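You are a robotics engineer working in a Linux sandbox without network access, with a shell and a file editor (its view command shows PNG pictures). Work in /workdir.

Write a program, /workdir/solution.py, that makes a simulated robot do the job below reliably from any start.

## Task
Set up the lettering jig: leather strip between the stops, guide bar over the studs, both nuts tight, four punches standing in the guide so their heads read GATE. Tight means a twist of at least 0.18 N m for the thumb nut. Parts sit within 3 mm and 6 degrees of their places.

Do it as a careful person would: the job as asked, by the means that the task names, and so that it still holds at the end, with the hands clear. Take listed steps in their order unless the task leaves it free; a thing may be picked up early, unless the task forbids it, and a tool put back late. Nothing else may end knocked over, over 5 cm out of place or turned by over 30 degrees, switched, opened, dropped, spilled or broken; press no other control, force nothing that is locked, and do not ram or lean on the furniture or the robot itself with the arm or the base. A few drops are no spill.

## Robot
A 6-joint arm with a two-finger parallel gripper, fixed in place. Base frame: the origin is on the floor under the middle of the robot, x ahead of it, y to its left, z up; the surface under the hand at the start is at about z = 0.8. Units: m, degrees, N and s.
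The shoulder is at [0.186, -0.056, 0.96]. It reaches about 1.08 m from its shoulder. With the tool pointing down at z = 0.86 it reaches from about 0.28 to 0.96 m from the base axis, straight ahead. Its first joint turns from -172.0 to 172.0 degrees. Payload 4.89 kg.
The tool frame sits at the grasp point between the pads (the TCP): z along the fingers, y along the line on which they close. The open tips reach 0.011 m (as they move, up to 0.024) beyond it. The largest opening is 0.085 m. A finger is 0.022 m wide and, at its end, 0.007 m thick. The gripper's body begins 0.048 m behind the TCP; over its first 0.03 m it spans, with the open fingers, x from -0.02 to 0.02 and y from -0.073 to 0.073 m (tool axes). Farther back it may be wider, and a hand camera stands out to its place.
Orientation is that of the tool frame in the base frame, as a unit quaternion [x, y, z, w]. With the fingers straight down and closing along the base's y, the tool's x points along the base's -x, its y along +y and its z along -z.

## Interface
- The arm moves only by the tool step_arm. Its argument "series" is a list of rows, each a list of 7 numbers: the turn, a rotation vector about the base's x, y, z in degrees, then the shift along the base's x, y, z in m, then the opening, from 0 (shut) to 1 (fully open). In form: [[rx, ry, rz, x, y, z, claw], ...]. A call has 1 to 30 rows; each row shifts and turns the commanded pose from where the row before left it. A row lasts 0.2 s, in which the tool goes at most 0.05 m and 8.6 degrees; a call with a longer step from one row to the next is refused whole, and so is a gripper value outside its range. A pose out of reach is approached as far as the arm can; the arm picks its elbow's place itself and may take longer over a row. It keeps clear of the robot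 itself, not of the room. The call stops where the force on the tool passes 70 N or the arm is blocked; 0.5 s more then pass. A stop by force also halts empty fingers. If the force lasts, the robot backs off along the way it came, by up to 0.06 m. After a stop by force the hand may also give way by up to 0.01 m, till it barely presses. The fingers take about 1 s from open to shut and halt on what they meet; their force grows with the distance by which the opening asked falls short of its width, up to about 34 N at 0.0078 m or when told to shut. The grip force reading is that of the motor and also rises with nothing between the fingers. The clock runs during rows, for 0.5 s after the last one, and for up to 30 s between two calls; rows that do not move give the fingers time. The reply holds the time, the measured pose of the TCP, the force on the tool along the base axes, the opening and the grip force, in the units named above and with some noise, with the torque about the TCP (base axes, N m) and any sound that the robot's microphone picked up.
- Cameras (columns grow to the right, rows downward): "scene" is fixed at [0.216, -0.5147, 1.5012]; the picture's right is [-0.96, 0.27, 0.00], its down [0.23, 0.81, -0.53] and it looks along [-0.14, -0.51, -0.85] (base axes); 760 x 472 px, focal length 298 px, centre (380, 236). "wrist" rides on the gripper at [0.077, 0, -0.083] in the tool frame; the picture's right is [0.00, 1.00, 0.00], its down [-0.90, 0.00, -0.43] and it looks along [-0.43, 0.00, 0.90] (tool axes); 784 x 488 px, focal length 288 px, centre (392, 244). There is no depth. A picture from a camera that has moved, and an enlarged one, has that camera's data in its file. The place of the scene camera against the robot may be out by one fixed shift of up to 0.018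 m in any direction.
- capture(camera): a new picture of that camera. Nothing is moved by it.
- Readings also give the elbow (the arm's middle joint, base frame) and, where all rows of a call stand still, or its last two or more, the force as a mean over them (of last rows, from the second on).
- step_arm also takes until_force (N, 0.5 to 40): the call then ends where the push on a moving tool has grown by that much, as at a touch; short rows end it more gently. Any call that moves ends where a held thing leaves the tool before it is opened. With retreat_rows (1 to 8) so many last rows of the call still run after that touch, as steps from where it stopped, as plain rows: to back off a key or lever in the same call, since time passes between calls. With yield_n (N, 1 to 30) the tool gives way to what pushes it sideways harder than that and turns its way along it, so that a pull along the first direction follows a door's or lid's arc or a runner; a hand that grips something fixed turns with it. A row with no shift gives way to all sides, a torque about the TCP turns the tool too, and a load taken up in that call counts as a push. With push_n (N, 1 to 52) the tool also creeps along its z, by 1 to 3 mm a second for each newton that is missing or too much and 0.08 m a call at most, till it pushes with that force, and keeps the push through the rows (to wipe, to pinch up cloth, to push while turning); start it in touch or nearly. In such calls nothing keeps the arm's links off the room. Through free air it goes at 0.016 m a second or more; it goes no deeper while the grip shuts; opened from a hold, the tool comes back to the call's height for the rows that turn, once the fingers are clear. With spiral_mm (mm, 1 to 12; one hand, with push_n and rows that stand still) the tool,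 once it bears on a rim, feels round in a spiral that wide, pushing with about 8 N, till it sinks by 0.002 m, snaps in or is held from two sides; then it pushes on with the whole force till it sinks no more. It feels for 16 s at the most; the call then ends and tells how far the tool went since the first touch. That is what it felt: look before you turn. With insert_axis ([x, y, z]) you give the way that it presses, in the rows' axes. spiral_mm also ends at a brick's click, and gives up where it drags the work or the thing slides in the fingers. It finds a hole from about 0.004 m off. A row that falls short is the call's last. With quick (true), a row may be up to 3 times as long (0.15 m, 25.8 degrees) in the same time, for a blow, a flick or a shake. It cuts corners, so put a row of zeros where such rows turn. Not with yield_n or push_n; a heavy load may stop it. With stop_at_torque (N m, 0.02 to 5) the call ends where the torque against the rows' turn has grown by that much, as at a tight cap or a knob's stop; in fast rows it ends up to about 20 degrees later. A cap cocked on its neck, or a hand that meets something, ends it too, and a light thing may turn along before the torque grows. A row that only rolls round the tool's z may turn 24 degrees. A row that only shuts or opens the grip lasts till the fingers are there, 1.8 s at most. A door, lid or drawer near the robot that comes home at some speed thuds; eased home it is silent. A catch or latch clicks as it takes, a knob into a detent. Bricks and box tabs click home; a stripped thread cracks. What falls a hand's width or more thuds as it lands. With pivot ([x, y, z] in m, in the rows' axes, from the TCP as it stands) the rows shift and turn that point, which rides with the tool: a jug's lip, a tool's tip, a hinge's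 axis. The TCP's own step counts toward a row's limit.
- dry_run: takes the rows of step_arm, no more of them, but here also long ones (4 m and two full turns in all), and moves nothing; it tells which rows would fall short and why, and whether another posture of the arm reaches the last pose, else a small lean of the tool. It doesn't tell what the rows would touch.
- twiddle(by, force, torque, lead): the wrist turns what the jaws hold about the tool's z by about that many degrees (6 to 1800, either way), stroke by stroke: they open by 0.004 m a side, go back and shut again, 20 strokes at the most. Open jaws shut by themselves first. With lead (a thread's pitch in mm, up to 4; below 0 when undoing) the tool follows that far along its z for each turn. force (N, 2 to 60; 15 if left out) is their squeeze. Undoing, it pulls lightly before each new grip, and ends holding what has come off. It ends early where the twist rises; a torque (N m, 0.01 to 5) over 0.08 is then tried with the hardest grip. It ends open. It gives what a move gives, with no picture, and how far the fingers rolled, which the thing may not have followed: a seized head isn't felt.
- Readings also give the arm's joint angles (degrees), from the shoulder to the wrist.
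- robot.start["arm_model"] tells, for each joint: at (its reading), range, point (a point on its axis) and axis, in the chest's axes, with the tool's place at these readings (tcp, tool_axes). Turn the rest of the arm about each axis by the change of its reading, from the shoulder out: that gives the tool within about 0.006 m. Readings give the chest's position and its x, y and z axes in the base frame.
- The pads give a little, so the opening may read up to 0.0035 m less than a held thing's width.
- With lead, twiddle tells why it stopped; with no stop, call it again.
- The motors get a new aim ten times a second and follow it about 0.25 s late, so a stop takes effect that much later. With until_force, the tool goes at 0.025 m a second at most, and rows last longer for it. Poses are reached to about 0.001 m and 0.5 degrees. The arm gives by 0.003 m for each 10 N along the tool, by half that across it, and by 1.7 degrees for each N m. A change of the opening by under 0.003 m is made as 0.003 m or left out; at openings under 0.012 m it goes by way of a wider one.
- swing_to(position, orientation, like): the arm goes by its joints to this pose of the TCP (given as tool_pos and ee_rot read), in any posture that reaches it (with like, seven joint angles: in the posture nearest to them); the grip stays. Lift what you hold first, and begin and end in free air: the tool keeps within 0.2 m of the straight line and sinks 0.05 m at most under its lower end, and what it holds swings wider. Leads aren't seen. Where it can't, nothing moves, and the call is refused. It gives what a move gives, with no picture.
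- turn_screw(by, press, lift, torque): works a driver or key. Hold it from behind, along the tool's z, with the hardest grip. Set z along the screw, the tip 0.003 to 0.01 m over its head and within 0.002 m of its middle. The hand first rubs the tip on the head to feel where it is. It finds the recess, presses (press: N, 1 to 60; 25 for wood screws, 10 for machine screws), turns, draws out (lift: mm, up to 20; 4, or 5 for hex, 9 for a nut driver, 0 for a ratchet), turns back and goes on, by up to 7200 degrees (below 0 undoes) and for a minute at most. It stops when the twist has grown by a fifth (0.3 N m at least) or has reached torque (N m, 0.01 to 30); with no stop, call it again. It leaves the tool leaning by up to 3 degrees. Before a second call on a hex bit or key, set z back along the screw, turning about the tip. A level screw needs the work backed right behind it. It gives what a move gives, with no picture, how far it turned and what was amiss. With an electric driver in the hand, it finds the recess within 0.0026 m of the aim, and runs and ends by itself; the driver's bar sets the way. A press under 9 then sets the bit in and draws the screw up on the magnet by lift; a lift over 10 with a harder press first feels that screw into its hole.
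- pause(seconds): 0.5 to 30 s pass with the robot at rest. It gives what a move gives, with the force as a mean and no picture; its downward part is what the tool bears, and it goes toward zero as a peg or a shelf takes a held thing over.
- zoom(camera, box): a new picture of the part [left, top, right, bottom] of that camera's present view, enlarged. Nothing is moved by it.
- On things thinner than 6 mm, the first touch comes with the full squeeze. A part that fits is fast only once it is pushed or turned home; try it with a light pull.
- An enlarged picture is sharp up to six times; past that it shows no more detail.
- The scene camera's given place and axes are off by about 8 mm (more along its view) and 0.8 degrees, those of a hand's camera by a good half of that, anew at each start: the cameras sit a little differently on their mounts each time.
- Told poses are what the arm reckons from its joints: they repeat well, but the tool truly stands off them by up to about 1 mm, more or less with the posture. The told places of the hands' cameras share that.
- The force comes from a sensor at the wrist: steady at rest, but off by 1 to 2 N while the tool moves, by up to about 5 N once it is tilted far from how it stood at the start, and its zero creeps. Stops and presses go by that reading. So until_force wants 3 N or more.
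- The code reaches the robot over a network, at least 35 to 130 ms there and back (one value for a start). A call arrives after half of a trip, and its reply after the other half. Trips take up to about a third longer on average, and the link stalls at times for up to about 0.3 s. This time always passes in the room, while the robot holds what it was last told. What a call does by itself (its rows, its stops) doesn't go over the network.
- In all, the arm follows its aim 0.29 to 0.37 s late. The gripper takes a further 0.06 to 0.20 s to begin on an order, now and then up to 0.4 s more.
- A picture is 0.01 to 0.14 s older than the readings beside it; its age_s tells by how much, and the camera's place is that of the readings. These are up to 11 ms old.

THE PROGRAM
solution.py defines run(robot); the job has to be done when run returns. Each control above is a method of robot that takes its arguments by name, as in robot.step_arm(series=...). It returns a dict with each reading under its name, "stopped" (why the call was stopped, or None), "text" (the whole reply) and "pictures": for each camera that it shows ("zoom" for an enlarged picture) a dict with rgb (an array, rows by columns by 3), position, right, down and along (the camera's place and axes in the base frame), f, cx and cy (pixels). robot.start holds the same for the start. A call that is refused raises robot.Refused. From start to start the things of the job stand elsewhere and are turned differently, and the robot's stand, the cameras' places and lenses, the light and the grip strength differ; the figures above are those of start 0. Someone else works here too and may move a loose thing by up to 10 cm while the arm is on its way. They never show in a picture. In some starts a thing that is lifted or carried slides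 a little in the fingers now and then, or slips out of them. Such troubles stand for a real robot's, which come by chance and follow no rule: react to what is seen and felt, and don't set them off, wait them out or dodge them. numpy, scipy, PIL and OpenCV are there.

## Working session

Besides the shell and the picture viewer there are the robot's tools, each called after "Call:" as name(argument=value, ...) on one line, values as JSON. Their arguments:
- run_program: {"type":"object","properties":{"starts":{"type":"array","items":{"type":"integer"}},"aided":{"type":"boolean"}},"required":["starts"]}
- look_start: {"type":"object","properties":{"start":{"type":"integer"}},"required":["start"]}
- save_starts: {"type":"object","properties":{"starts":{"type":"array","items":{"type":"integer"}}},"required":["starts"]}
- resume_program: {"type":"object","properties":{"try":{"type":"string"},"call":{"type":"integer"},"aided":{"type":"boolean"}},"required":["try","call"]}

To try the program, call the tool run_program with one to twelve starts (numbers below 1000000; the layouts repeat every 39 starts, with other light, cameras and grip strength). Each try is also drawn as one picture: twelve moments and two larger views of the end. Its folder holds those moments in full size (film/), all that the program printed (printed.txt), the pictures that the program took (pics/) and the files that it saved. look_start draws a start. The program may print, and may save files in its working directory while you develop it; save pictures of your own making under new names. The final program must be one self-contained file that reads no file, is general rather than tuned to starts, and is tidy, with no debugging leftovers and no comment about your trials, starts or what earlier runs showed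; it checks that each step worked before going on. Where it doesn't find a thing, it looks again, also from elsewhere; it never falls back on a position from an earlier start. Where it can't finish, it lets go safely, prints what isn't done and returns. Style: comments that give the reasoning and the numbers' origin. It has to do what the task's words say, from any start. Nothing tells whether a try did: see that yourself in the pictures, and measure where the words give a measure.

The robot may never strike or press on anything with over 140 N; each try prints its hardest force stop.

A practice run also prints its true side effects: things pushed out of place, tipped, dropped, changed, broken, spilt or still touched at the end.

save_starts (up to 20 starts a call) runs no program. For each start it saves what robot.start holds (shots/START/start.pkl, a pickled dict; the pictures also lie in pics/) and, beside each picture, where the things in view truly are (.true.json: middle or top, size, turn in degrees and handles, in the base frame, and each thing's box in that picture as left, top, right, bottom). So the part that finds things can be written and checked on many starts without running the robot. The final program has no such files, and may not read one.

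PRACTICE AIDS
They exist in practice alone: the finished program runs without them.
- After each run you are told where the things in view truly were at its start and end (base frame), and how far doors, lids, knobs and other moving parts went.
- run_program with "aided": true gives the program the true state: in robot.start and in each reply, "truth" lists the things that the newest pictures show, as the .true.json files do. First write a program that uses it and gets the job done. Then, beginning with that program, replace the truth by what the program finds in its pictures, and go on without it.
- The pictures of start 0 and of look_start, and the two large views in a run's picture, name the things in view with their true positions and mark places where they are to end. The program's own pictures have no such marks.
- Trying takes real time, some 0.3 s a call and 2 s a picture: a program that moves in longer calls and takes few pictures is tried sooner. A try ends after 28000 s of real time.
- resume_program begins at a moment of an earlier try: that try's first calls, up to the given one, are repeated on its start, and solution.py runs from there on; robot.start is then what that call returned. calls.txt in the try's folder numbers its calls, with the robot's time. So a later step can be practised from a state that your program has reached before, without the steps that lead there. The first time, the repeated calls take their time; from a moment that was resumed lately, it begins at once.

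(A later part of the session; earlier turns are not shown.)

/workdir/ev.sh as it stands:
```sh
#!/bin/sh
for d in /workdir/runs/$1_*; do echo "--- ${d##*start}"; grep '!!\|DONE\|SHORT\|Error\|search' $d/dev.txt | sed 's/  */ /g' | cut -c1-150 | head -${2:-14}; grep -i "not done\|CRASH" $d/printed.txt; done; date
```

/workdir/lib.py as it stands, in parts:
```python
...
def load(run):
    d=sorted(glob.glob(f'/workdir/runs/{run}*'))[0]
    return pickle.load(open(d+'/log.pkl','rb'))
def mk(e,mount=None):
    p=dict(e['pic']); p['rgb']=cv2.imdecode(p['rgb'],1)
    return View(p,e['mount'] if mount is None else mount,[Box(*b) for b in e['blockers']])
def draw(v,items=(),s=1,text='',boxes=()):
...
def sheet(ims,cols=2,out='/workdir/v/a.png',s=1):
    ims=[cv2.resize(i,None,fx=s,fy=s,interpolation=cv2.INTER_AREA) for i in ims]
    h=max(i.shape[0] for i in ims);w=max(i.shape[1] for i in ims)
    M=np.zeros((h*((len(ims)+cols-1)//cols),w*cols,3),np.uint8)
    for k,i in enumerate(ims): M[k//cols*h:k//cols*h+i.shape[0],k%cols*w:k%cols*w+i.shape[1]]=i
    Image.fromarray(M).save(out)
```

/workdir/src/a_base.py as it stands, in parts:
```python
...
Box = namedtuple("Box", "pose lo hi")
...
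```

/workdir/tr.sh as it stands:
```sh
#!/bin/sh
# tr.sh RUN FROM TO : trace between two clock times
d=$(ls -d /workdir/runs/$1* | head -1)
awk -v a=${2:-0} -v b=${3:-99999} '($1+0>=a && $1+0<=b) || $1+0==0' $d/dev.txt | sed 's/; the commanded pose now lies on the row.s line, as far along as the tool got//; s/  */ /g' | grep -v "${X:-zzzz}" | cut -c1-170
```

```bash
cd /workdir && cat src/g_job.py src/z_dev.py; cat lib.py sh.py ed.py
```

```text
# ---------------------------------------------------------------- the job

NUT_SEAT = BAR_SEAT + BAR[2]    # mm over the desk; the thread takes some 6.5 mm above that
THREAD_START = NUT_SEAT + 6.5
PITCH = 1.1                     # mm, as the nuts sink
SNUG = 0.08                     # N m; a free nut runs at 0.03
TIGHT = 0.30                    # N m, well over the 0.18 asked, as the reading wavers by 0.05
STUDS = dict(zip(NUTS, (-STUD_X, STUD_X)))

STAGES = ("leather strip between the stops", "guide bar over the studs", "both nuts tight",
          "punches in the guide, reading GATE")

Offset = namedtuple("Offset", "aside up turned tilted")


def offset(T, place, period):
    """How far pose T is from its place: mm sideways, mm up, degrees turned and tilted."""
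    off = inv(place) @ T
    return Offset(np.hypot(*off[:2, 3]) / MM, off[2, 3] / MM,
                  abs(wrap(yaw_of(off), period)) if period else 0.0, tilt_of(off))


class Job(Handler):

    def __init__(self, robot):
        super().__init__(robot)
        self.reading = None     # the way in which the word runs, as a yaw
        self.started = set()    # nuts that have been turned on their studs
        self.tight = False
        self.stage = 0          # how many of the STAGES have been seen to be done

    # -- what is done

    def by_the_jig(self, name):
        """Whether a part lies on or against the jig; only then is it measured anew."""
        for look in (self.where.get, self.locate):
            if clearance(filled(bulk(look(name))), bulk(self.locate("jig"))[:1]).min() > 0.03:
                return False
        return True

    def off_seat(self, name, x, z):
        """The offset of a part from the place (mm) in the jig's frame."""
        seen = self.locate(name)
        return offset(seen.pose, self.locate("jig").pose @ shift(x * MM, 0, z * MM),
                      seen.shape.period)

    def strip_is_laid(self):
        if not self.by_the_jig("strip"):
            return False
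        # The pocket leaves it 1.5 mm all round; beyond that it rides on a stop.
        outline = carry(inv(self.locate("jig").pose) @ self.locate("strip").pose,
                        STRIP_TOP[:, :3] * MM) / MM
        over = (np.abs(outline[:, :2]).max(0) - STRIP[:2]).max()
        return over < 1.8 and self.off_seat("strip", 0, PLATE[2]).up < 1.2

    def bar_is_laid(self):
        if not self.by_the_jig("bar"):
            return False
        # Over a strip that rides on a stop it lies 1.5 mm higher and tilts by 4 degrees.
        off = self.off_seat("bar", 0, BAR_SEAT)
        return off.aside < 2.5 and off.up < 1.2 and off.turned < 2 and off.tilted < 2

    def nut_height(self, name):
        """Mm between a nut and its seat on the bar; None if it is not on its stud."""
        if self.by_the_jig(name):
            off = self.off_seat(name, STUDS[name], NUT_SEAT)
            if off.aside < 3 and off.tilted < 10 and off.up < THREAD_START - NUT_SEAT + 2.5:
                return off.up
        return None

    def socket(self, letter):
        """A punch's place in the frame of the bar."""
        bar = self.where["bar"].pose
        if self.reading is None:    # the jig has no front: the word runs as the rack's letters do
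            self.reading = yaw_of(aligned(bar, yaw_of(self.locate(letter).pose), 180))
        return inv(bar) @ aligned(bar, self.reading, 180) @ shift(SOCKETS[WORD.index(letter)] * MM)

    def punch_stands(self, letter):
        if not self.by_the_jig(letter):
            return False
        off = offset(self.locate(letter).pose, self.locate("bar").pose @ self.socket(letter), 360)
        return off.aside < 2.5 and off.up < 2.5 and off.turned < 6 and off.tilted < 6

    def next_step(self):
        """The first step that the things, as they are seen now, still need."""
        for name in SHAPES:
            if name not in self.where:
                self.locate(name)
        if not self.started and not self.bar_is_laid():
            if self.by_the_jig("bar") and self.where["bar"].pose[2, 3] > DESK + 0.003:
                return self.set_aside, "bar"
            self.stage = int(self.strip_is_laid())
            return (self.lay_bar, "bar") if self.stage else (self.lay_strip, "strip")
        self.stage = 3 if self.tight else 2
        if not self.tight:
            for name in NUTS:
                height = self.nut_height(name)
                if height is None:
                    return self.start_nut, name
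                if height > 2.0:
                    return self.run_down, name
            return self.tighten, "nuts"
        # A punch that has strayed onto the jig goes first: it may be in another's way.
        for letter in sorted(WORD, key=self.by_the_jig, reverse=True):
            if not self.punch_stands(letter):
                return self.stand_punch, letter
        self.stage = len(STAGES)
        return None

    # -- the steps

    def lay_strip(self, name):
        self.locate("jig")
        self.fetch(name)
        self.insert("jig", shift(z=PLATE[2] * MM), (STOP_TOP - PLATE[2]) * MM)

    def lay_bar(self, name):
        self.locate("jig")
        self.fetch(name)
        self.insert("jig", shift(z=BAR_SEAT * MM), (STUD_TOP - BAR_SEAT) * MM)

    def set_aside(self, name):
        self.take(name, self.choose_grasp(name))
        self.park()

    def start_nut(self, name):
        self.locate("jig")
        self.fetch(name)
        self.insert("jig", shift(STUDS[name] * MM, 0, THREAD_START * MM),
                    (STUD_TOP - THREAD_START) * MM)

    def turn_nut(self, name, degrees, torque):
        """Turns a nut on its stud; gives the twist that stopped it and the degrees rolled."""
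        hand, grip = self.hand, GRIPS[A_NUT][0][0]
        middle = self.where[name].pose[:3, 3]
        self.started.add(name)
        self.fresh -= {name, "jig", "bar"}
        # Strokes of 150 degrees from here keep the camera on the robot's side.
        tool = tool_on(flat(middle, yaw_for(middle, -75 * np.sign(degrees))), grip)
        if apart(hand.pose, tool) > 0.003 or hand.pose[2, 3] > tool[2, 3] + 0.005:
            self.reach_down(tool, (grip.width + 12) * MM)
        hand.move(tool)
        hand.settle(tool)
        twist, rolled = hand.twiddle(degrees, torque, PITCH * np.sign(degrees))
        if twist <= SNUG:       # on a tight nut the pads slip round
            sunk = np.sign(degrees) * rolled / 360 * PITCH * MM
            self.where[name] = Seen(A_NUT, shift(z=-sunk) @ self.where[name].pose)
        return twist, rolled

    def run_down(self, name):
        """Brings a nut to about a millimetre over the bar. The studs stand beyond the strip's
        ends, so one nut screwed home alone would rock the bar up at the other end."""
        left = (self.nut_height(name) - 1.3) / PITCH * 360
        while left > 30:
            twist, rolled = self.turn_nut(name, min(left, 900), TIGHT)
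            if twist:
                raise Trouble(f"the {name} sticks on its way down")
            left -= max(rolled, 60)

    def screw_to(self, name, torque):
        for _ in range(4):
            twist, _ = self.turn_nut(name, 720, torque)
            if twist >= min(torque, 0.23):
                return
        raise Trouble(f"the {name} does not come tight")

    def tighten(self, _):
        """The first nut to bear rocks the bar until the other stops it, and so ends too low
        by a sixth of that one's gap (their levers are 21 and 127 mm). Eased off by that
        much, it lets the other come down on a level bar; then both clamp alike."""
        first, second = NUTS
        self.screw_to(second, SNUG)
        self.turn_nut(second, -150, TIGHT)
        self.screw_to(first, SNUG)
        for name in (second, first) * 2:
            self.screw_to(name, TIGHT)
        self.tight = True

    def stand_punch(self, letter):
        bar = self.locate("bar").pose
        place = self.socket(letter)
        self.fetch(letter, bar @ place)
        self.insert("bar", place, BAR[2] * MM)
        self.fresh.discard("bar")

    # -- the whole

    def note_trouble(self, trouble):
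        """Whatever went wrong may have moved anything."""
        self.fresh.clear()
        if isinstance(trouble, Slip):
            if self.load:       # it fell somewhere under the hand
                self.lost[self.load] = middle_of(self.carried(self.hand.pose))
                del self.where[self.load]
                self.load = None
                self.hand.set_opening(self.width + 0.009)
        else:                   # nothing is set down on this spot again
            self.shunned += placed(pose((*self.hand.pose[:2, 3], DESK)), [block(10, 10, 1)])

    def advance(self):
        """Does the next thing that is needed; gives whether there was any."""
        if self.desk is None:
            self.find_bar()
            self.calibrate()
            self.survey()
        if self.load:
            self.park()
        step = self.next_step()
        if step:
            action, name = step
            action(name)
        return step is not None

    def do(self):
        """Works until the job is seen to be done, or the same trouble keeps coming back."""
        troubles = Counter()
        for _ in range(50):     # a smooth job takes 11 steps
            try:
                if not self.advance():
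                    return
            except (Trouble, self.hand.robot.Refused) as trouble:
                print(f"trouble: {trouble}")
                self.note_trouble(trouble)
                troubles[self.stage, str(trouble)] += 1
                if troubles[self.stage, str(trouble)] > (12 if isinstance(trouble, Slip) else 3):
                    return

    def withdraw(self):
        """Leaves the hand empty and clear. A load that finds no open place is let down
        where it is."""
        for release in (self.park, self.let_down):
            with suppress(Trouble, self.hand.robot.Refused):
                if self.load:
                    release()
        with suppress(Trouble, self.hand.robot.Refused):
            self.rise()


def run(robot):
    job = Job(robot)
    job.do()
    job.withdraw()
    if job.stage < len(STAGES):
        print("not done: " + "; ".join(STAGES[job.stage:]))

# ================= DEV =================
import pickle as _pk, traceback as _tb, functools as _ft
np.set_printoptions(suppress=True, linewidth=220, precision=2)
_LOG=[]; _F=open('dev.txt','w'); _H=[None]
def _d(*a): print(('%6.1f'%_H[0].reply['clock']) if _H[0] else '',*a,file=_F,flush=True)
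def ps(T): return f"[{T[0,3]*1e3:.1f} {T[1,3]*1e3:.1f} {T[2,3]*1e3:.1f} y{yaw_of(T):.1f} t{tilt_of(T):.1f}]"
def pv(T): return str(np.r_[Rotation.from_matrix(T[:3,:3]).as_rotvec(degrees=True),T[:3,3]*1e3].round(1))
def _wrap(owner,name,after=None,before=None):
    f=owner[name] if isinstance(owner,dict) else getattr(owner,name)
    @_ft.wraps(f)
    def g(*a,**k):
        if before: before(*a,**k)
        r=f(*a,**k)
        if after: after(r,*a,**k)
        return r
    if isinstance(owner,dict): owner[name]=g
    else: setattr(owner,name,g)
def _sn(s): return [k for k,v in globals().items() if v is s][0]
def _looked(v,self,*a,**k):
    pic=dict(position=v.told[:3,3],right=v.told[:3,0],down=v.told[:3,1],along=v.told[:3,2],f=v.f,cx=v.centre[0]+.5,cy=v.centre[1]+.5,rgb=cv2.imencode('.jpg',v.rgb.astype(np.uint8),[cv2.IMWRITE_JPEG_QUALITY,97,cv2.IMWRITE_JPEG_SAMPLING_FACTOR,cv2.IMWRITE_JPEG_SAMPLING_FACTOR_444])[1])
    _LOG.append(dict(tag=_tb.extract_stack()[-4].name,pic=pic,pose=self.pose,opening=self.opening,mount=self.mount,blockers=[tuple(b) for b in v.blockers],fits=[],truth=getattr(self,'truth',None)))
    v.idx=len(_LOG)-1
_wrap(Hand,'look',_looked)
def _noted(_,self,r):
    self.reply=r; _H[0]=self
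    if 'out of reach' in r['text']: _d('   SHORT',r['text'].split('out of reach')[1].split('\n')[0][34:],ps(self.pose),r['joint angles'])
    if 'truth' in r: self.truth=r['truth']
    if self.stopped: _d('   stop:',self.stopped.replace('stopped in row ','r').replace('the force on the tool changed by as much as was asked','touch').split('; the commanded')[0][:110],ps(self.pose),r['force'],'w%.1f'%(self.opening*1e3))
_wrap(Hand,'note',_noted)
_last=[None]
def _refined(f,views,model,guess,*a,**k):
    if _last[0] is None or f.support>_last[0].support: _last[0]=f
    for v in views:
        if hasattr(v,'idx'): _LOG[v.idx]['fits'].append((model.__name__,guess,f.pose,f.support,[tuple(b) for b in v.blockers]))
    if _tb.extract_stack()[-3].name in('insert','sight'): _d('  refit',[v.idx for v in views],model.__name__,pv(inv(guess)@f.pose),'s%.2f'%f.support,f.seen)
_wrap(globals(),'refine',_refined)
def _m0(*a,**k): _last[0]=None
def _measured(r,views,near,*a,**k):
    f=_last[0]; _d('  meas',[v.idx for v in views],_sn(near.shape),'OK' if r else 'NO',*(() if f is None else (ps(f.pose),'s%.2f'%f.support,f.seen,'d%.1f'%(apart(f.pose,near.pose)*1e3))))
_wrap(globals(),'measure',_measured,_m0)
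_wrap(globals(),'fit_mount',lambda r,*a:_d('mount',pv(r[0]),'%.3f'%r[2]))
_wrap(globals(),'read_letter',lambda r,*a:_d('   letter',r[0],'%.0f'%yaw_of(r[1])))
_wrap(globals(),'offset',lambda r,*a:_d('  offset',np.array(r)))
_wrap(Handler,'check_load',lambda v,s:_d('  held',v.idx,pv(turn(rx=180)@s.held),[round(f[3],2) for f in _LOG[v.idx]['fits']][:1],max([round(f[3],2) for f in _LOG[v.idx]['fits']],default=0)))
_wrap(Handler,'take',lambda r,s,n,g:_d('  took',n,pv(turn(rx=180)@s.held),'w%.1f'%(s.hand.opening*1e3),np.array(posture(g.tool)[:3])*[1,1,1e3],'o%.0f'%(g.opening*1e3),'' if g.working else 'AUX'))
_wrap(globals(),'measure_fallen',lambda r,v,s,T:(r or _tb.extract_stack()[-3].name=='inspect') and _d('  fallen',[x.idx for x in v],_sn(s),'OK' if r else 'NO',ps(_last[0].pose),'s%.2f'%_last[0].support,_last[0].seen),_m0)
for _n in ('park','find_head','set_down','let_go'): _wrap(Handler,_n,None,lambda s,*a,_n=_n:_d(' >',_n,*[ps(x) if isinstance(x,np.ndarray) else x for x in a],ps(s.carried(s.hand.pose).pose) if s.load else ''))
_wrap(Handler,'lower',lambda r,s,g,seat,e:_d('  lowered',r,'gap %.1f'%(s.gap(seat)*1e3),pv(inv(g)@s.hand.pose)),lambda s,g,seat,e:_d('  hover',pv(inv(g)@s.hand.pose)))
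_wrap(Hand,'twiddle',lambda r,s,*a:_d('  twiddle',np.array(a),r,s.reply['strokes'],ps(s.pose),s.reply['joint angles'][-1]))
def _stepped(r,s,rows,**o):
    if 'push_n' in o: _d('   push:',s.reply['text'].replace('\n',' ')[-260:])
_wrap(Hand,'step',_stepped)
_wrap(Job,'next_step',lambda r,s:_d('==',*((r[0].__name__,r[1]) if r else ('DONE',))))
_wrap(Job,'note_trouble',None,lambda s,t:_d('!!',t,[f.name for f in _tb.extract_tb(t.__traceback__) if f.name!='g'][2:],ps(s.hand.pose)))
_wrap(Bench,'sightings',None,lambda s,n:_d(' search',n))
_wrap(Bench,'rummage',None,lambda s,n,p:_d(' rummage',n,p))
def _loosetest(_,self,*a):
    h=self.hand
    for name in NUTS:
        mid=self.locate(name).pose[:3,3]; tool=tool_on(flat(mid,yaw_for(mid)),GRIPS[A_NUT][0][0])
        self.travel(tool); h.set_opening(.04); h.feel(tool); h.settle(tool); h.set_opening(0); out=[]
        for k in range(12):
            h.step([[0,0,4,0,0,0],[0]*6]); out.append('%.2f/%.0f'%(-h.reply['moment'][2],h.opening*1e4-260))
            if h.reply['moment'][2]<-0.25: break
        _d('  LOOSEN',name,'%.2f'%((mid[2]-0.837)*1e3),' '.join(out)); h.aim=h.pose; h.set_opening(.04)
        self.screw_to(name,TIGHT)
LOOSETEST=0
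if LOOSETEST: _wrap(Job,'tighten',_loosetest)
_run=run
def run(robot):
    try: _run(robot)
    except Exception: _d(_tb.format_exc()); print("CRASH")
    finally: _pk.dump((_LOG,robot.start.get('truth')),open('log.pkl','wb'))
import glob,os,pickle
from PIL import Image, ImageDraw
for f in sorted(glob.glob('/workdir/src/[a-y]_*.py')): exec(compile(open(f).read(),f,'exec'))
np.set_printoptions(suppress=True, linewidth=220, precision=2)
def ps(T): return f"[{T[0,3]*1e3:.1f} {T[1,3]*1e3:.1f} {T[2,3]*1e3:.1f} yaw {yaw_of(T):.2f} tilt {tilt_of(T):.2f}]"
def pv(T): return str(np.r_[Rotation.from_matrix(T[:3,:3]).as_rotvec(degrees=True),T[:3,3]*1e3].round(2))
def load(run):
    d=sorted(glob.glob(f'/workdir/runs/{run}*'))[0]
    return pickle.load(open(d+'/log.pkl','rb'))
def mk(e,mount=None):
    p=dict(e['pic']); p['rgb']=cv2.imdecode(p['rgb'],1)
    return View(p,e['mount'] if mount is None else mount,[Box(*b) for b in e['blockers']])
def draw(v,items=(),s=1,text='',boxes=()):
    im=cv2.resize(v.rgb.clip(0,255).astype(np.uint8),None,fx=s,fy=s,interpolation=cv2.INTER_CUBIC)
    cols=[(255,0,0),(0,255,0),(255,0,255),(0,255,255)]
    for k,(model,T) in enumerate(items):
        e=model(carry(inv(T),v.eye)/MM) if callable(model) else model; W=carry(T,e[:,:3]*MM); W=W[v.sees(W)]
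        for a in v.project(W): cv2.circle(im,(int(round((a[0]+.5)*s-.5)),int(round((a[1]+.5)*s-.5))),1,cols[k%4],-1)
    for b in boxes:
        c=np.array(list(itertools.product(*zip(b.lo,b.hi)))); h=cv2.convexHull((v.project(carry(b.pose,c))*s).clip(-5000,5000).astype(np.int32)); cv2.polylines(im,[h],True,(0,255,255),1)
    cv2.putText(im,text,(4,14),0,.45,(255,255,0),1)
    return im
def sheet(ims,cols=2,out='/workdir/v/a.png',s=1):
    ims=[cv2.resize(i,None,fx=s,fy=s,interpolation=cv2.INTER_AREA) for i in ims]
    h=max(i.shape[0] for i in ims);w=max(i.shape[1] for i in ims)
    M=np.zeros((h*((len(ims)+cols-1)//cols),w*cols,3),np.uint8)
    for k,i in enumerate(ims): M[k//cols*h:k//cols*h+i.shape[0],k%cols*w:k%cols*w+i.shape[1]]=i
    Image.fromarray(M).save(out)
from lib import *
import sys
L,_=load(sys.argv[1]); ims=[]
for i in map(int,sys.argv[2:]):
    e=L[i]; v=mk(e); f=max(e['fits'],key=lambda f:f[3],default=None)
    ims.append(draw(v,[(globals()[f[0]],f[2])] if f and f[0] in globals() else [],1,str(i)+(' %.2f'%f[3] if f else '')))
sheet(ims,3 if len(ims)>4 else 2,s=0.6 if len(ims)>2 else 0.8)
def sub(p,pairs):
    p='/workdir/src/'+p; s=open(p).read()
    for a,b in pairs:
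        assert s.count(a)==1,(p,a,s.count(a))
        s=s.replace(a,b)
    open(p,'w').write(s)
def between(p,a,b,new):
    p='/workdir/src/'+p; s=open(p).read(); i=s.index(a); j=s.index(b,i) if b else len(s)
    open(p,'w').write(s[:i]+new+s[j:])
```

```bash
cd /workdir && ./ev.sh 027; ls runs/027_start56 runs/027_start56/film; ./tr.sh 027_start56 60 400
```

```text
--- 54
 789.8 !! it does not go into its place ['stand_punch', 'insert'] [569.2 -531.0 915.4 y177.1 t175.3]
 817.0 search G
1180.7 == DONE
--- 55
 94.0 !! the fingers met something on the way down ['lay_bar', 'fetch', 'take', 'reach_down'] [191.3 680.4 834.3 y-54.8 t179.7]
 110.5 search bar
 595.1 !! the first nut sticks on its way down ['run_down'] [331.3 592.1 866.0 y-140.1 t179.9]
1027.6 == DONE
--- 56
 33.8 search T
 86.5 !! a part slipped out of the fingers ['lay_strip', 'insert', 'ferry', 'fly', 'follow', 'step'] [299.0 581.9 885.5 y-142.1 t179.8]
 87.8 search strip
 139.0 !! the fingers met something on the way down ['lay_strip', 'fetch', 'take', 'reach_down'] [301.9 530.3 832.3 y-142.7 t135.8]
 157.9 !! the strip is out of reach ['lay_strip', 'fetch', 'choose_grasp'] [248.3 589.5 1027.5 y133.7 t179.8]
 173.4 !! the strip is out of reach ['lay_strip', 'fetch', 'choose_grasp'] [248.0 590.6 1027.9 y133.8 t179.8]
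 188.9 !! the strip is out of reach ['lay_strip', 'fetch', 'choose_grasp'] [248.5 591.3 1028.3 y133.8 t179.7]
 204.4 !! the strip is out of reach ['lay_strip', 'fetch', 'choose_grasp'] [247.9 592.2 1028.1 y133.8 t179.7]
not done: leather strip between the stops; guide bar over the studs; both nuts tight; punches in the guide, reading GATE
--- 57
 97.5 !! the fingers closed to 21 mm ['lay_bar', 'fetch', 'take'] [673.7 -386.5 828.6 y171.9 t179.9]
 113.7 search bar
 195.6 !! a part slipped out of the fingers ['start_nut', 'insert', 'ferry', 'fly', 'follow', 'step'] [489.9 -516.3 851.9 y114.7 t179.7]
 196.9 search first nut
 477.1 !! a part slipped out of the fingers ['start_nut', 'insert', 'ferry', 'fly', 'follow', 'step'] [616.3 -413.6 850.6 y135.5 t179.7]
 478.5 search second nut
1063.5 !! a part slipped out of the fingers ['stand_punch', 'insert', 'ferry', 'fly', 'follow', 'step'] [672.4 -447.5 935.3 y-179.5 t179.2]
1065.1 search E
1131.5 !! the fingers met something on the way down ['stand_punch', 'fetch', 'take', 'reach_down'] [700.0 -456.1 868.7 y89.8 t163.4]
1175.9 !! the fingers met something on the way down ['stand_punch', 'fetch', 'take', 'reach_down'] [697.8 -466.1 882.2 y89.3 t162.9]
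1220.2 !! the fingers met something on the way down ['stand_punch', 'fetch', 'take', 'reach_down'] [694.0 -472.4 906.7 y171.4 t136.2]
1264.7 !! the fingers met something on the way down ['stand_punch', 'fetch', 'take', 'reach_down'] [694.3 -471.5 906.0 y171.2 t136.3]
not done: punches in the guide, reading GATE
--- 58
 902.5 == DONE
--- 59
 335.1 !! the jig is no longer where it was ['start_nut', 'insert'] [580.2 -646.1 886.0 y119.7 t179.9]
 982.7 search bar
1110.5 !! the bar is nowhere to be seen ['next_step', 'punch_stands', 'locate', 'search'] [561.0 -736.8 1028.0 y-140.3 t171.8]
1110.5 search bar
1241.4 !! the bar is nowhere to be seen ['next_step', 'locate', 'search'] [559.5 -736.8 1027.1 y-140.2 t172.2]
1241.4 search bar
1371.6 !! the bar is nowhere to be seen ['next_step', 'locate', 'search'] [558.0 -736.3 1025.7 y-140.1 t172.0]
1371.6 search bar
1501.0 !! the bar is nowhere to be seen ['next_step', 'locate', 'search'] [556.2 -735.5 1025.0 y-139.9 t171.9]
not done: punches in the guide, reading GATE
--- 60
1030.5 == DONE
--- 61
 930.7 == DONE
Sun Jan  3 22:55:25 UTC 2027
runs/027_start56:
calls.txt
dev.txt
film
film.png
log.pkl
pics
printed.txt
solution.py

runs/027_start56/film:
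00_0s.png
01_23s.png
02_34s.png
03_52s.png
04_63s.png
05_81s.png
06_93s.png
07_116s.png
08_131s.png
09_158s.png
10_176s.png
11_205s.png
 66.1 meas [32, 33] A_JIG OK [320.2 648.0 800.0 y54.6 t0.0] s0.92 632 d2.4
 66.1 == lay_strip strip
 71.6 meas [34, 35] A_STRIP OK [235.0 390.8 809.2 y168.9 t0.6] s0.88 300 d2.4
 82.3 took strip [ 0. -0. -0. 0. -0. -22.8] w30.8 [ 47.64 58.69 489.92] o43 
 86.5 stop: r18: the held thing left the tool [299.0 581.9 885.5 y-142.1 t179.8] [-0.8, -0.2, -0.6] w21.5
 86.5 !! a part slipped out of the fingers ['lay_strip', 'insert', 'ferry', 'fly', 'follow', 'step'] [299.0 581.9 885.5 y-142.1 t179.8]
 87.8 search strip
 87.8 rummage strip [0.3 0.58 0.86]
 100.3 fallen [36, 37, 38] A_STRIP OK [293.1 542.4 808.8 y37.0 t30.7] s0.78 450
 100.3 fallen [36, 37, 38] A_STRIP OK [292.6 543.4 810.3 y-143.2 t44.6] s0.81 450
 111.9 fallen [39, 40, 41] A_STRIP OK [292.6 543.4 811.0 y-143.0 t44.4] s0.77 450
 126.5 meas [45, 46] A_JIG OK [320.5 648.1 800.0 y54.5 t0.0] s0.92 625 d0.3
 126.5 == lay_strip strip
 137.8 stop: r4: touch [301.9 530.6 832.4 y-143.1 t135.7] [-0.9, -0.7, 2.7] w37.8
 139.0 stop: r3: touch [301.9 530.3 832.3 y-142.7 t135.8] [-0.8, -0.9, 2.5] w37.8
 139.0 !! the fingers met something on the way down ['lay_strip', 'fetch', 'take', 'reach_down'] [301.9 530.3 832.3 y-142.7 t135.8]
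 148.0 meas [47, 48] A_JIG OK [320.3 648.2 800.3 y54.6 t0.0] s0.91 625 d0.2
 157.9 fallen [49, 50, 51] A_STRIP OK [291.9 544.0 811.2 y-142.7 t46.0] s0.79 450
 157.9 == lay_strip strip
 157.9 !! the strip is out of reach ['lay_strip', 'fetch', 'choose_grasp'] [248.3 589.5 1027.5 y133.7 t179.8]
 163.5 meas [52, 53] A_JIG OK [320.2 647.9 800.0 y54.6 t0.0] s0.91 623 d0.2
 173.4 fallen [54, 55, 56] A_STRIP OK [292.1 544.0 811.5 y-142.7 t46.0] s0.79 450
 173.4 == lay_strip strip
 173.4 !! the strip is out of reach ['lay_strip', 'fetch', 'choose_grasp'] [248.0 590.6 1027.9 y133.8 t179.8]
 179.0 meas [57, 58] A_JIG OK [320.3 648.1 799.9 y54.6 t0.0] s0.91 623 d0.2
 188.9 fallen [59, 60, 61] A_STRIP OK [292.0 544.0 811.2 y-142.9 t46.0] s0.79 450
 188.9 == lay_strip strip
 188.9 !! the strip is out of reach ['lay_strip', 'fetch', 'choose_grasp'] [248.5 591.3 1028.3 y133.8 t179.7]
 194.4 meas [62, 63] A_JIG OK [320.3 647.9 800.2 y54.6 t0.0] s0.92 623 d0.2
 204.4 fallen [64, 65, 66] A_STRIP OK [291.9 544.0 811.2 y-142.7 t46.1] s0.80 450
 204.4 == lay_strip strip
 204.4 !! the strip is out of reach ['lay_strip', 'fetch', 'choose_grasp'] [247.9 592.2 1028.1 y133.8 t179.7]
```

```bash
cd /workdir && python3 sh.py 027_start56 39 40 41 45
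```

```text
(no output)
```

View /workdir/v/a.png

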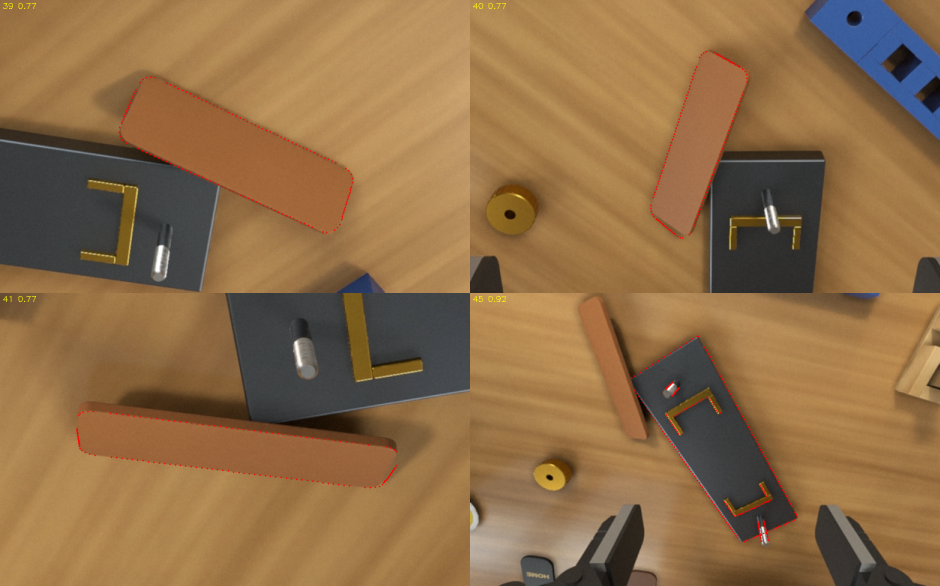

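```bash
cd /workdir && X='letter' ./tr.sh 027_start57 1040 1300
```

```text
1043.2 meas [126, 127] A_BAR OK [645.3 -481.4 818.6 y3.4 t0.6] s0.88 424 d0.3
1043.2 offset [0.88 0.85 0.14 0.36]
1043.2 offset [0.35 1.06 0.35 0.64]
1043.2 offset [0.98 0.46 0.01 0.24]
1043.2 == stand_punch E
1049.0 meas [128, 129] A_PUNCH OK [871.2 -338.4 805.2 y172.3 t0.0] s0.99 96 d1.1
1059.0 took E [ 0. 0. -0. 0.5 -0. -54.4] w14.0 [-31.41 -23.75 35.32] o26 
1063.5 stop: r20: the held thing left the tool [672.4 -447.5 935.3 y-179.5 t179.2] [-0.5, 0.0, -0.3] w0.0
1063.5 !! a part slipped out of the fingers ['stand_punch', 'insert', 'ferry', 'fly', 'follow', 'step'] [672.4 -447.5 935.3 y-179.5 t179.2]
1065.1 search E
1065.1 rummage E [ 0.67 -0.45 0.91]
1076.2 fallen [130, 131, 132] A_PUNCH OK [705.2 -426.7 805.2 y-85.3 t41.2] s0.81 580
1088.0 fallen [133, 134, 135] A_PUNCH OK [705.5 -426.3 804.3 y-87.0 t41.0] s0.79 585
1102.5 meas [139, 140] A_JIG OK [645.0 -480.9 799.5 y3.8 t0.0] s0.90 334 d0.2
1107.8 meas [141, 142] A_PUNCH OK [683.8 -478.9 819.7 y-176.6 t0.0] s0.99 96 d0.7
1111.8 meas [143, 144] A_PUNCH OK [658.2 -480.3 820.0 y-176.9 t0.0] s0.99 96 d0.1
1115.9 meas [145, 146] A_PUNCH OK [632.9 -482.0 818.7 y-176.6 t0.0] s0.99 96 d0.6
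1121.1 meas [147, 148] A_BAR OK [645.3 -481.4 818.3 y3.4 t0.3] s0.89 398 d0.0
1121.1 offset [0.45 1.41 0.02 0.34]
1121.1 offset [0.33 1.7 0.27 0.34]
1121.1 offset [0.58 0.39 0.02 0.34]
1121.1 offset [114.51 -14.25 89.61 40.69]
1121.1 == stand_punch E
1130.3 stop: r11: touch [700.5 -456.1 868.8 y89.9 t163.0] [-0.3, 2.5, -1.1] w26.0
1131.5 stop: r3: touch [700.0 -456.1 868.7 y89.8 t163.4] [-0.5, 2.2, -0.6] w26.0
1131.5 !! the fingers met something on the way down ['stand_punch', 'fetch', 'take', 'reach_down'] [700.0 -456.1 868.7 y89.8 t163.4]
1139.8 meas [149, 150] A_JIG OK [645.1 -481.2 800.0 y3.6 t0.0] s0.91 337 d0.3
1145.3 meas [151, 152] A_PUNCH OK [684.1 -479.2 818.8 y-176.3 t0.0] s0.99 96 d0.5
1149.3 meas [153, 154] A_PUNCH OK [658.6 -480.7 819.1 y-177.0 t0.0] s0.99 96 d0.6
1153.3 meas [155, 156] A_PUNCH OK [632.7 -481.8 820.0 y-176.8 t0.0] s0.99 96 d0.3
1163.0 fallen [157, 158, 159] A_PUNCH OK [705.5 -426.5 804.3 y-86.6 t41.3] s0.80 584
1167.4 meas [160, 161] A_BAR OK [645.4 -481.5 818.2 y3.3 t0.4] s0.87 397 d0.2
1167.4 offset [0.25 0.65 0.39 0.44]
1167.4 offset [0.24 0.99 0.32 0.44]
1167.4 offset [0.52 1.89 0.08 0.44]
1167.4 offset [114.32 -14.29 90.15 40.88]
1167.4 == stand_punch E
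1174.7 stop: r8: touch [697.8 -466.6 885.1 y89.4 t162.9] [-1.0, 1.0, -0.2] w26.3
1175.9 stop: r3: touch [697.8 -466.1 882.2 y89.3 t162.9] [-0.6, 2.9, -0.5] w26.3
1175.9 !! the fingers met something on the way down ['stand_punch', 'fetch', 'take', 'reach_down'] [697.8 -466.1 882.2 y89.3 t162.9]
1184.7 meas [162, 163] A_JIG OK [644.8 -481.2 799.5 y3.6 t0.0] s0.90 330 d0.2
1190.1 meas [164, 165] A_PUNCH OK [684.0 -479.0 819.6 y-176.8 t0.0] s0.99 96 d0.2
1194.1 meas [166, 167] A_PUNCH OK [658.4 -480.6 819.6 y-177.0 t0.0] s0.99 96 d0.2
1198.1 meas [168, 169] A_PUNCH OK [632.9 -482.2 819.1 y-176.8 t0.0] s0.99 96 d0.4
1207.8 fallen [170, 171, 172] A_PUNCH OK [705.4 -426.3 804.3 y-86.8 t41.3] s0.81 581
1212.2 meas [173, 174] A_BAR OK [645.4 -481.6 818.6 y3.3 t0.6] s0.87 424 d0.1
1212.2 offset [0.52 0.99 0.03 0.56]
1212.2 offset [0.28 1.01 0.3 0.56]
1212.2 offset [0.49 0.47 0.03 0.56]
1212.2 offset [114.44 -14.79 89.97 40.82]
1212.2 == stand_punch E
1219.0 stop: r8: touch [694.0 -472.8 910.1 y171.4 t136.1] [-0.8, 0.4, 0.3] w26.3
1220.2 stop: r3: touch [694.0 -472.4 906.7 y171.4 t136.2] [-0.8, 1.1, 1.5] w26.3
1220.2 !! the fingers met something on the way down ['stand_punch', 'fetch', 'take', 'reach_down'] [694.0 -472.4 906.7 y171.4 t136.2]
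1229.1 meas [175, 176] A_JIG OK [644.7 -481.2 799.8 y3.6 t0.0] s0.90 339 d0.1
1234.5 meas [177, 178] A_PUNCH OK [684.1 -479.4 819.3 y-177.8 t0.0] s0.99 96 d0.4
1238.5 meas [179, 180] A_PUNCH OK [658.3 -480.6 819.7 y-177.1 t0.0] s0.99 96 d0.1
1242.6 meas [181, 182] A_PUNCH OK [632.9 -482.1 819.4 y-176.8 t0.0] s0.99 96 d0.1
1252.3 fallen [183, 184, 185] A_PUNCH OK [705.4 -426.3 804.1 y-86.8 t41.3] s0.80 583
1256.7 meas [186, 187] A_BAR OK [645.4 -481.6 818.2 y3.3 t0.4] s0.88 400 d0.0
1256.7 offset [0.23 1.05 1.07 0.36]
1256.7 offset [0.31 1.45 0.34 0.36]
1256.7 offset [0.55 1.26 0.03 0.36]
1256.7 offset [114.4 -14.48 89.86 40.98]
1256.7 == stand_punch E
1263.6 stop: r8: touch [694.1 -471.6 906.4 y171.2 t136.2] [-0.4, 0.2, 0.4] w26.3
1264.7 stop: r3: touch [694.3 -471.5 906.0 y171.2 t136.3] [-0.2, 0.3, -0.1] w26.3
1264.7 !! the fingers met something on the way down ['stand_punch', 'fetch', 'take', 'reach_down'] [694.3 -471.5 906.0 y171.2 t136.3]
```

```bash
cd /workdir && python3 sh.py 027_start57 133 134 135 147
```

```text
(no output)
```

View /workdir/v/a.png

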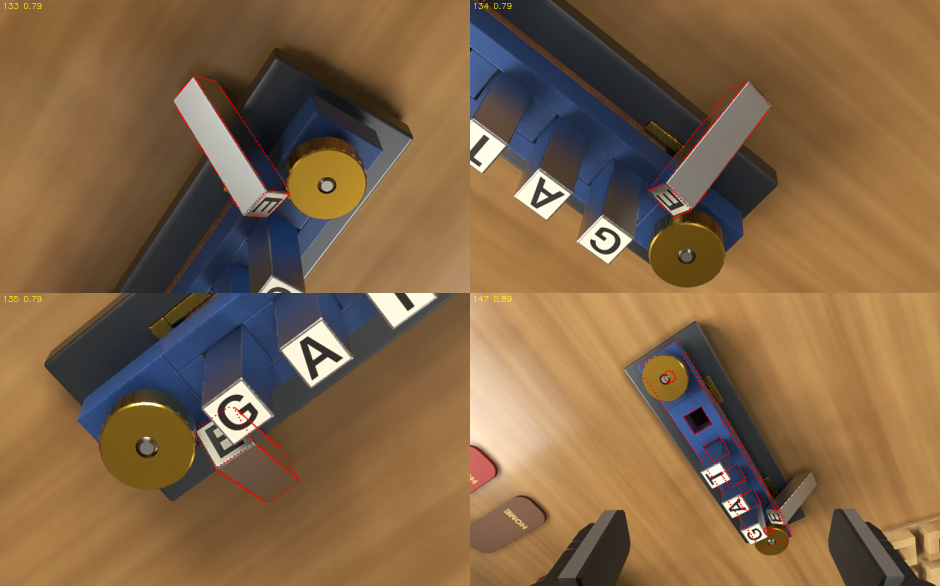

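```bash
cd /workdir && X='letter' ./tr.sh 027_start59 315 345; echo; X='letter' ./tr.sh 027_start59 940 1115; grep A_BAR runs/027_start59/dev.txt | cut -c1-110 | head -20; cat x_r.py; which gcc; nproc
```

```text
 317.3 meas [44, 45] A_NUT OK [269.7 -521.1 800.2 y0.3 t1.1] s0.92 212 d0.9
 327.6 took second nut [ -0. -0. -0. -0.5 -0. -29.1] w27.9 [-81.88 -7.15 357.85] o39 
 335.1 held 46 [ -0. -0.4 0. -0.2 0.1 -28.9] [0.93] 0.93
 335.1 refit [46] jig_edges [0. 0. 0. 0. 0.1 0. ] s0.35 66
 335.1 !! the jig is no longer where it was ['start_nut', 'insert'] [580.2 -646.1 886.0 y119.7 t179.9]
 335.1 > park [580.3 -646.4 857.1 y119.7 t0.3]
 335.1 > set_down [616.0 -504.0 800.0 y135.0 t0.0] [580.3 -646.4 857.1 y119.7 t0.3]
 339.1 held 47 [ 0. -0.7 0. 0.1 0.4 -28.8] [0.92] 0.92
 343.2 stop: r12: touch [614.5 -503.7 829.1 y135.0 t179.1] [0.6, -0.2, -0.1] w27.9
 344.4 stop: r3: touch [614.6 -503.7 829.1 y135.0 t179.1] [0.7, -0.3, 0.2] w27.9
 344.4 > let_go [614.6 -504.3 800.3 y135.0 t0.2]

 942.5 meas [102, 103] A_PUNCH OK [739.2 -472.1 804.7 y176.8 t0.0] s0.99 96 d0.6
 953.7 took E [ 0. -0. 0. -0. 0. -55.5] w13.9 [-44.12 -40.95 86.91] o26 
 961.2 held 104 [ 0. -0.1 0. 0.8 0. -54.4] [0.89] 0.89
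 961.2 refit [104] bar_edges [-0. -0. -0. 0.1 0.4 0. ] s0.93 58
 962.3 hover [ -0.2 -0.1 -0.2 -0.3 -0.3 -22. ]
 965.8 stop: r13: touch [530.7 -547.6 873.9 y116.7 t179.8] [-0.2, -0.3, 0.4] w13.9
 965.8 lowered True gap 0.7 [-0.2 -0.1 -0.2 0. -0.3 -0.7]
 965.8 > let_go [530.5 -546.8 819.5 y116.7 t0.1]
 974.6 meas [105, 106] A_JIG OK [548.1 -581.3 799.7 y-63.4 t0.0] s0.88 313 d0.1
 978.7 meas [107, 108] A_PUNCH OK [530.1 -547.3 817.6 y117.1 t0.1] s0.89 96 d0.6
 982.7 meas [109, 110] A_BAR NO [547.6 -581.7 818.2 y-63.5 t0.2] s0.72 383 d0.4
 982.7 search bar
 982.7 rummage bar [ 0.55 -0.58 0.83]
 999.2 meas [115] A_BAR NO [544.9 -577.1 819.7 y116.5 t3.4] s0.67 192 d1.7
1023.9 rummage bar [ 0.55 -0.58 0.83]
1037.3 rummage bar [ 0.71 -0.58 0.83]
1049.6 rummage bar [ 0.63 -0.44 0.83]
1061.9 rummage bar [ 0.47 -0.44 0.83]
1074.0 rummage bar [ 0.39 -0.58 0.83]
1086.4 rummage bar [ 0.47 -0.72 0.83]
1098.7 rummage bar [ 0.63 -0.72 0.83]
1110.5 !! the bar is nowhere to be seen ['next_step', 'punch_stands', 'locate', 'search'] [561.0 -736.8 1028.0 y-140.3 t171.8]
1110.5 search bar
1110.5 rummage bar [ 0.55 -0.58 0.83]
   3.0   meas [1] A_BAR OK [516.6 -423.9 797.1 y2.7 t1.2] s0.97 364 d3.3
   5.7   meas [2] A_BAR OK [516.6 -422.9 797.2 y2.7 t1.3] s0.97 364 d1.0
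   9.9   meas [3] A_BAR OK [507.5 -421.6 797.8 y2.7 t0.0] s0.98 314 d9.4
  15.1   meas [4] A_BAR OK [518.7 -417.3 796.2 y2.6 t4.9] s0.93 361 d7.0
  18.2   meas [5] A_BAR OK [513.4 -414.0 796.9 y2.7 t0.3] s0.98 364 d10.4
  89.9   meas [26, 27] A_BAR OK [512.6 -419.6 799.9 y2.9 t0.2] s0.97 728 d0.2
 128.0   meas [31, 32] A_BAR OK [548.4 -582.3 818.7 y-63.6 t0.1] s0.96 697 d0.6
 805.3   meas [73, 74] A_BAR OK [547.7 -581.7 818.7 y-63.5 t0.2] s0.95 605 d0.9
 847.0   meas [82, 83] A_BAR OK [547.5 -581.6 818.9 y-63.5 t0.2] s0.93 565 d0.3
 891.3   meas [91, 92] A_BAR OK [547.5 -581.7 818.7 y-63.5 t0.1] s0.87 507 d0.3
 937.2   meas [100, 101] A_BAR OK [547.6 -581.7 818.7 y-63.5 t0.1] s0.83 452 d0.2
 982.7   meas [109, 110] A_BAR NO [547.6 -581.7 818.2 y-63.5 t0.2] s0.72 383 d0.4
 999.2   meas [115] A_BAR NO [544.9 -577.1 819.7 y116.5 t3.4] s0.67 192 d1.7
1129.3   meas [145] A_BAR NO [544.0 -575.2 820.3 y116.5 t1.3] s0.60 197 d2.4
1260.1   meas [175] A_BAR NO [545.3 -576.9 819.7 y116.4 t3.7] s0.67 192 d1.5
1390.2   meas [205] A_BAR NO [545.2 -576.8 820.8 y116.5 t3.8] s0.69 192 d2.9

def _run(robot):
    job=Job(robot); h=job.hand
    print('scene',np.round(robot.start['pictures']['scene']['position'],2),robot.start['joint angles'][:2],file=_F)
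    b0=10*round(bearing(h.pose[:3,3]-SHOULDER)/10)
    for z,r in ((0.83,.33),(0.83,.4),(0.83,.5),(0.83,.65),(1.15,.4),(1.15,.5),(1.15,.65)):
        res={}
        for bs in (range(b0,-161,-10),range(b0,171,10)):
            bs=list(bs)[:30]
            ps_=[SHOULDER*[1,1,0]+heading(b)*r+[0,0,z] for b in bs]
            way=[downward(p,yaw_for(p,0)) for p in ps_]
            rows=[[*map(float,[*turn_between(a, b), *(b - a)[:3, 3]]),1.0] for a, b in zip([h.aim] + way, way)]
            t=robot.dry_run(series=rows).get('would fall short') or ''
            m=re.match(r'row ([\d, ]+)',t); bad=[int(x) for x in m[1].replace(',',' ').split()] if m else []
            for k,b in enumerate(bs): res[b]='B' if k+1 in bad else '.'
        print(z,'%.2f'%r,''.join(res.get(b,'?')+('|' if b%90==0 else '') for b in range(-160,171,10)),file=_F,flush=True)
2which: no gcc in (/usr/local/sbin:/usr/local/bin:/usr/sbin:/usr/bin:/sbin:/bin)
```

```bash
cd /workdir && cat > sh.py <<'E'
from lib import *
import sys
L,_=load(sys.argv[1]); ims=[]
for i in map(int,sys.argv[2:]):
    e=L[i]; v=mk(e); f=max(e['fits'],key=lambda f:f[3],default=None)
    if f: v.blockers=[Box(*b) for b in f[4]]
    ims.append(draw(v,[(globals()[f[0]],f[2])] if f and f[0] in globals() else [],1,str(i)+(' %.2f'%f[3] if f else '')))
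sheet(ims,3 if len(ims)>4 else 2,s=0.7 if len(ims)>2 else 0.8)
E
python3 sh.py 027_start59 46 107 109 110; X=zzz ./tr.sh 027_start59 970 983; cat x_drop.py | head -70
```

```text
 974.6 meas [105, 106] A_JIG OK [548.1 -581.3 799.7 y-63.4 t0.0] s0.88 313 d0.1
 978.7 meas [107, 108] A_PUNCH OK [530.1 -547.3 817.6 y117.1 t0.1] s0.89 96 d0.6
 978.7 letter E 117
 982.7 meas [109, 110] A_BAR NO [547.6 -581.7 818.2 y-63.5 t0.2] s0.72 383 d0.4
 982.7 search bar
 982.7 rummage bar [ 0.55 -0.58 0.83]

def _run(robot):
    job=Job(robot); h=job.hand
    job.find_bar(robot.start['pictures']); job.calibrate(); job.survey()
    rng=np.random.default_rng(int(abs(job.where['bar'].pose[0,3])*1e4)%1000)
    rack=np.mean([job.where[l].pose[:3,3] for l in WORD if l in job.where],0)
    names=list(NUTS)+list(WORD)
    if rng.random()<0.5: job.lay_strip('strip'); job.locate('jig'); job.lay_bar('bar'); job.locate('bar')
    else: names=['strip','bar']+names
    for name in names:
        try:
            job.locate('jig'); job.pick(name); jig=job.where['jig'].pose
            u=rng.random(); p0=job.where[name].pose[:3,3]
            if u<0.45: p=carry(jig,[rng.uniform(-.09,.09),rng.uniform(-.04,.04),0])
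            elif u<0.7 and name in WORD: p=p0+[*rng.uniform(-.015,.015,2),0]
            else: p=p0+(jig[:3,3]-p0)*rng.uniform(.15,.5)
            goal=shift(*(p-p0)[:2])@h.aim
            job.ferry(goal); up=shift(z=rng.uniform(0.005,.03))@h.aim
            if name in NUTS or name=='bar':
                ax=unit(np.cross([0,0,1],up[:3,3]*[1,1,0])) if name in NUTS else up[:3,0]
                up=about(up[:3,3],turn(*(-ax*rng.uniform(25,50))))@shift(z=.03)@up
            h.move(up); h.set_opening(0.085); job.load=None; del job.where[name]; robot.pause(seconds=1.5)
        except Trouble as t:
            _d('trouble',t); p=h.pose[:3,3]; job.load=None; job.where.pop(name,None)
        job.fresh.clear(); job.free_view(); c=np.array([p[0],p[1],DESK+.015]); ids=[]
        for last in (-100,0,100):
            job.travel(h.viewpoint(c,yaw_for(c,last),0.30))
            v=job.look(c+0.11*np.array([heading(a) for a in range(0,360,30)])); ids.append(v.idx)
        _LOG[ids[0]]['drop']=(name,c,ids,{k:(_sn(s.shape),s.pose) for k,s in job.where.items()})
        _d('DROP',name,c,ids)
```

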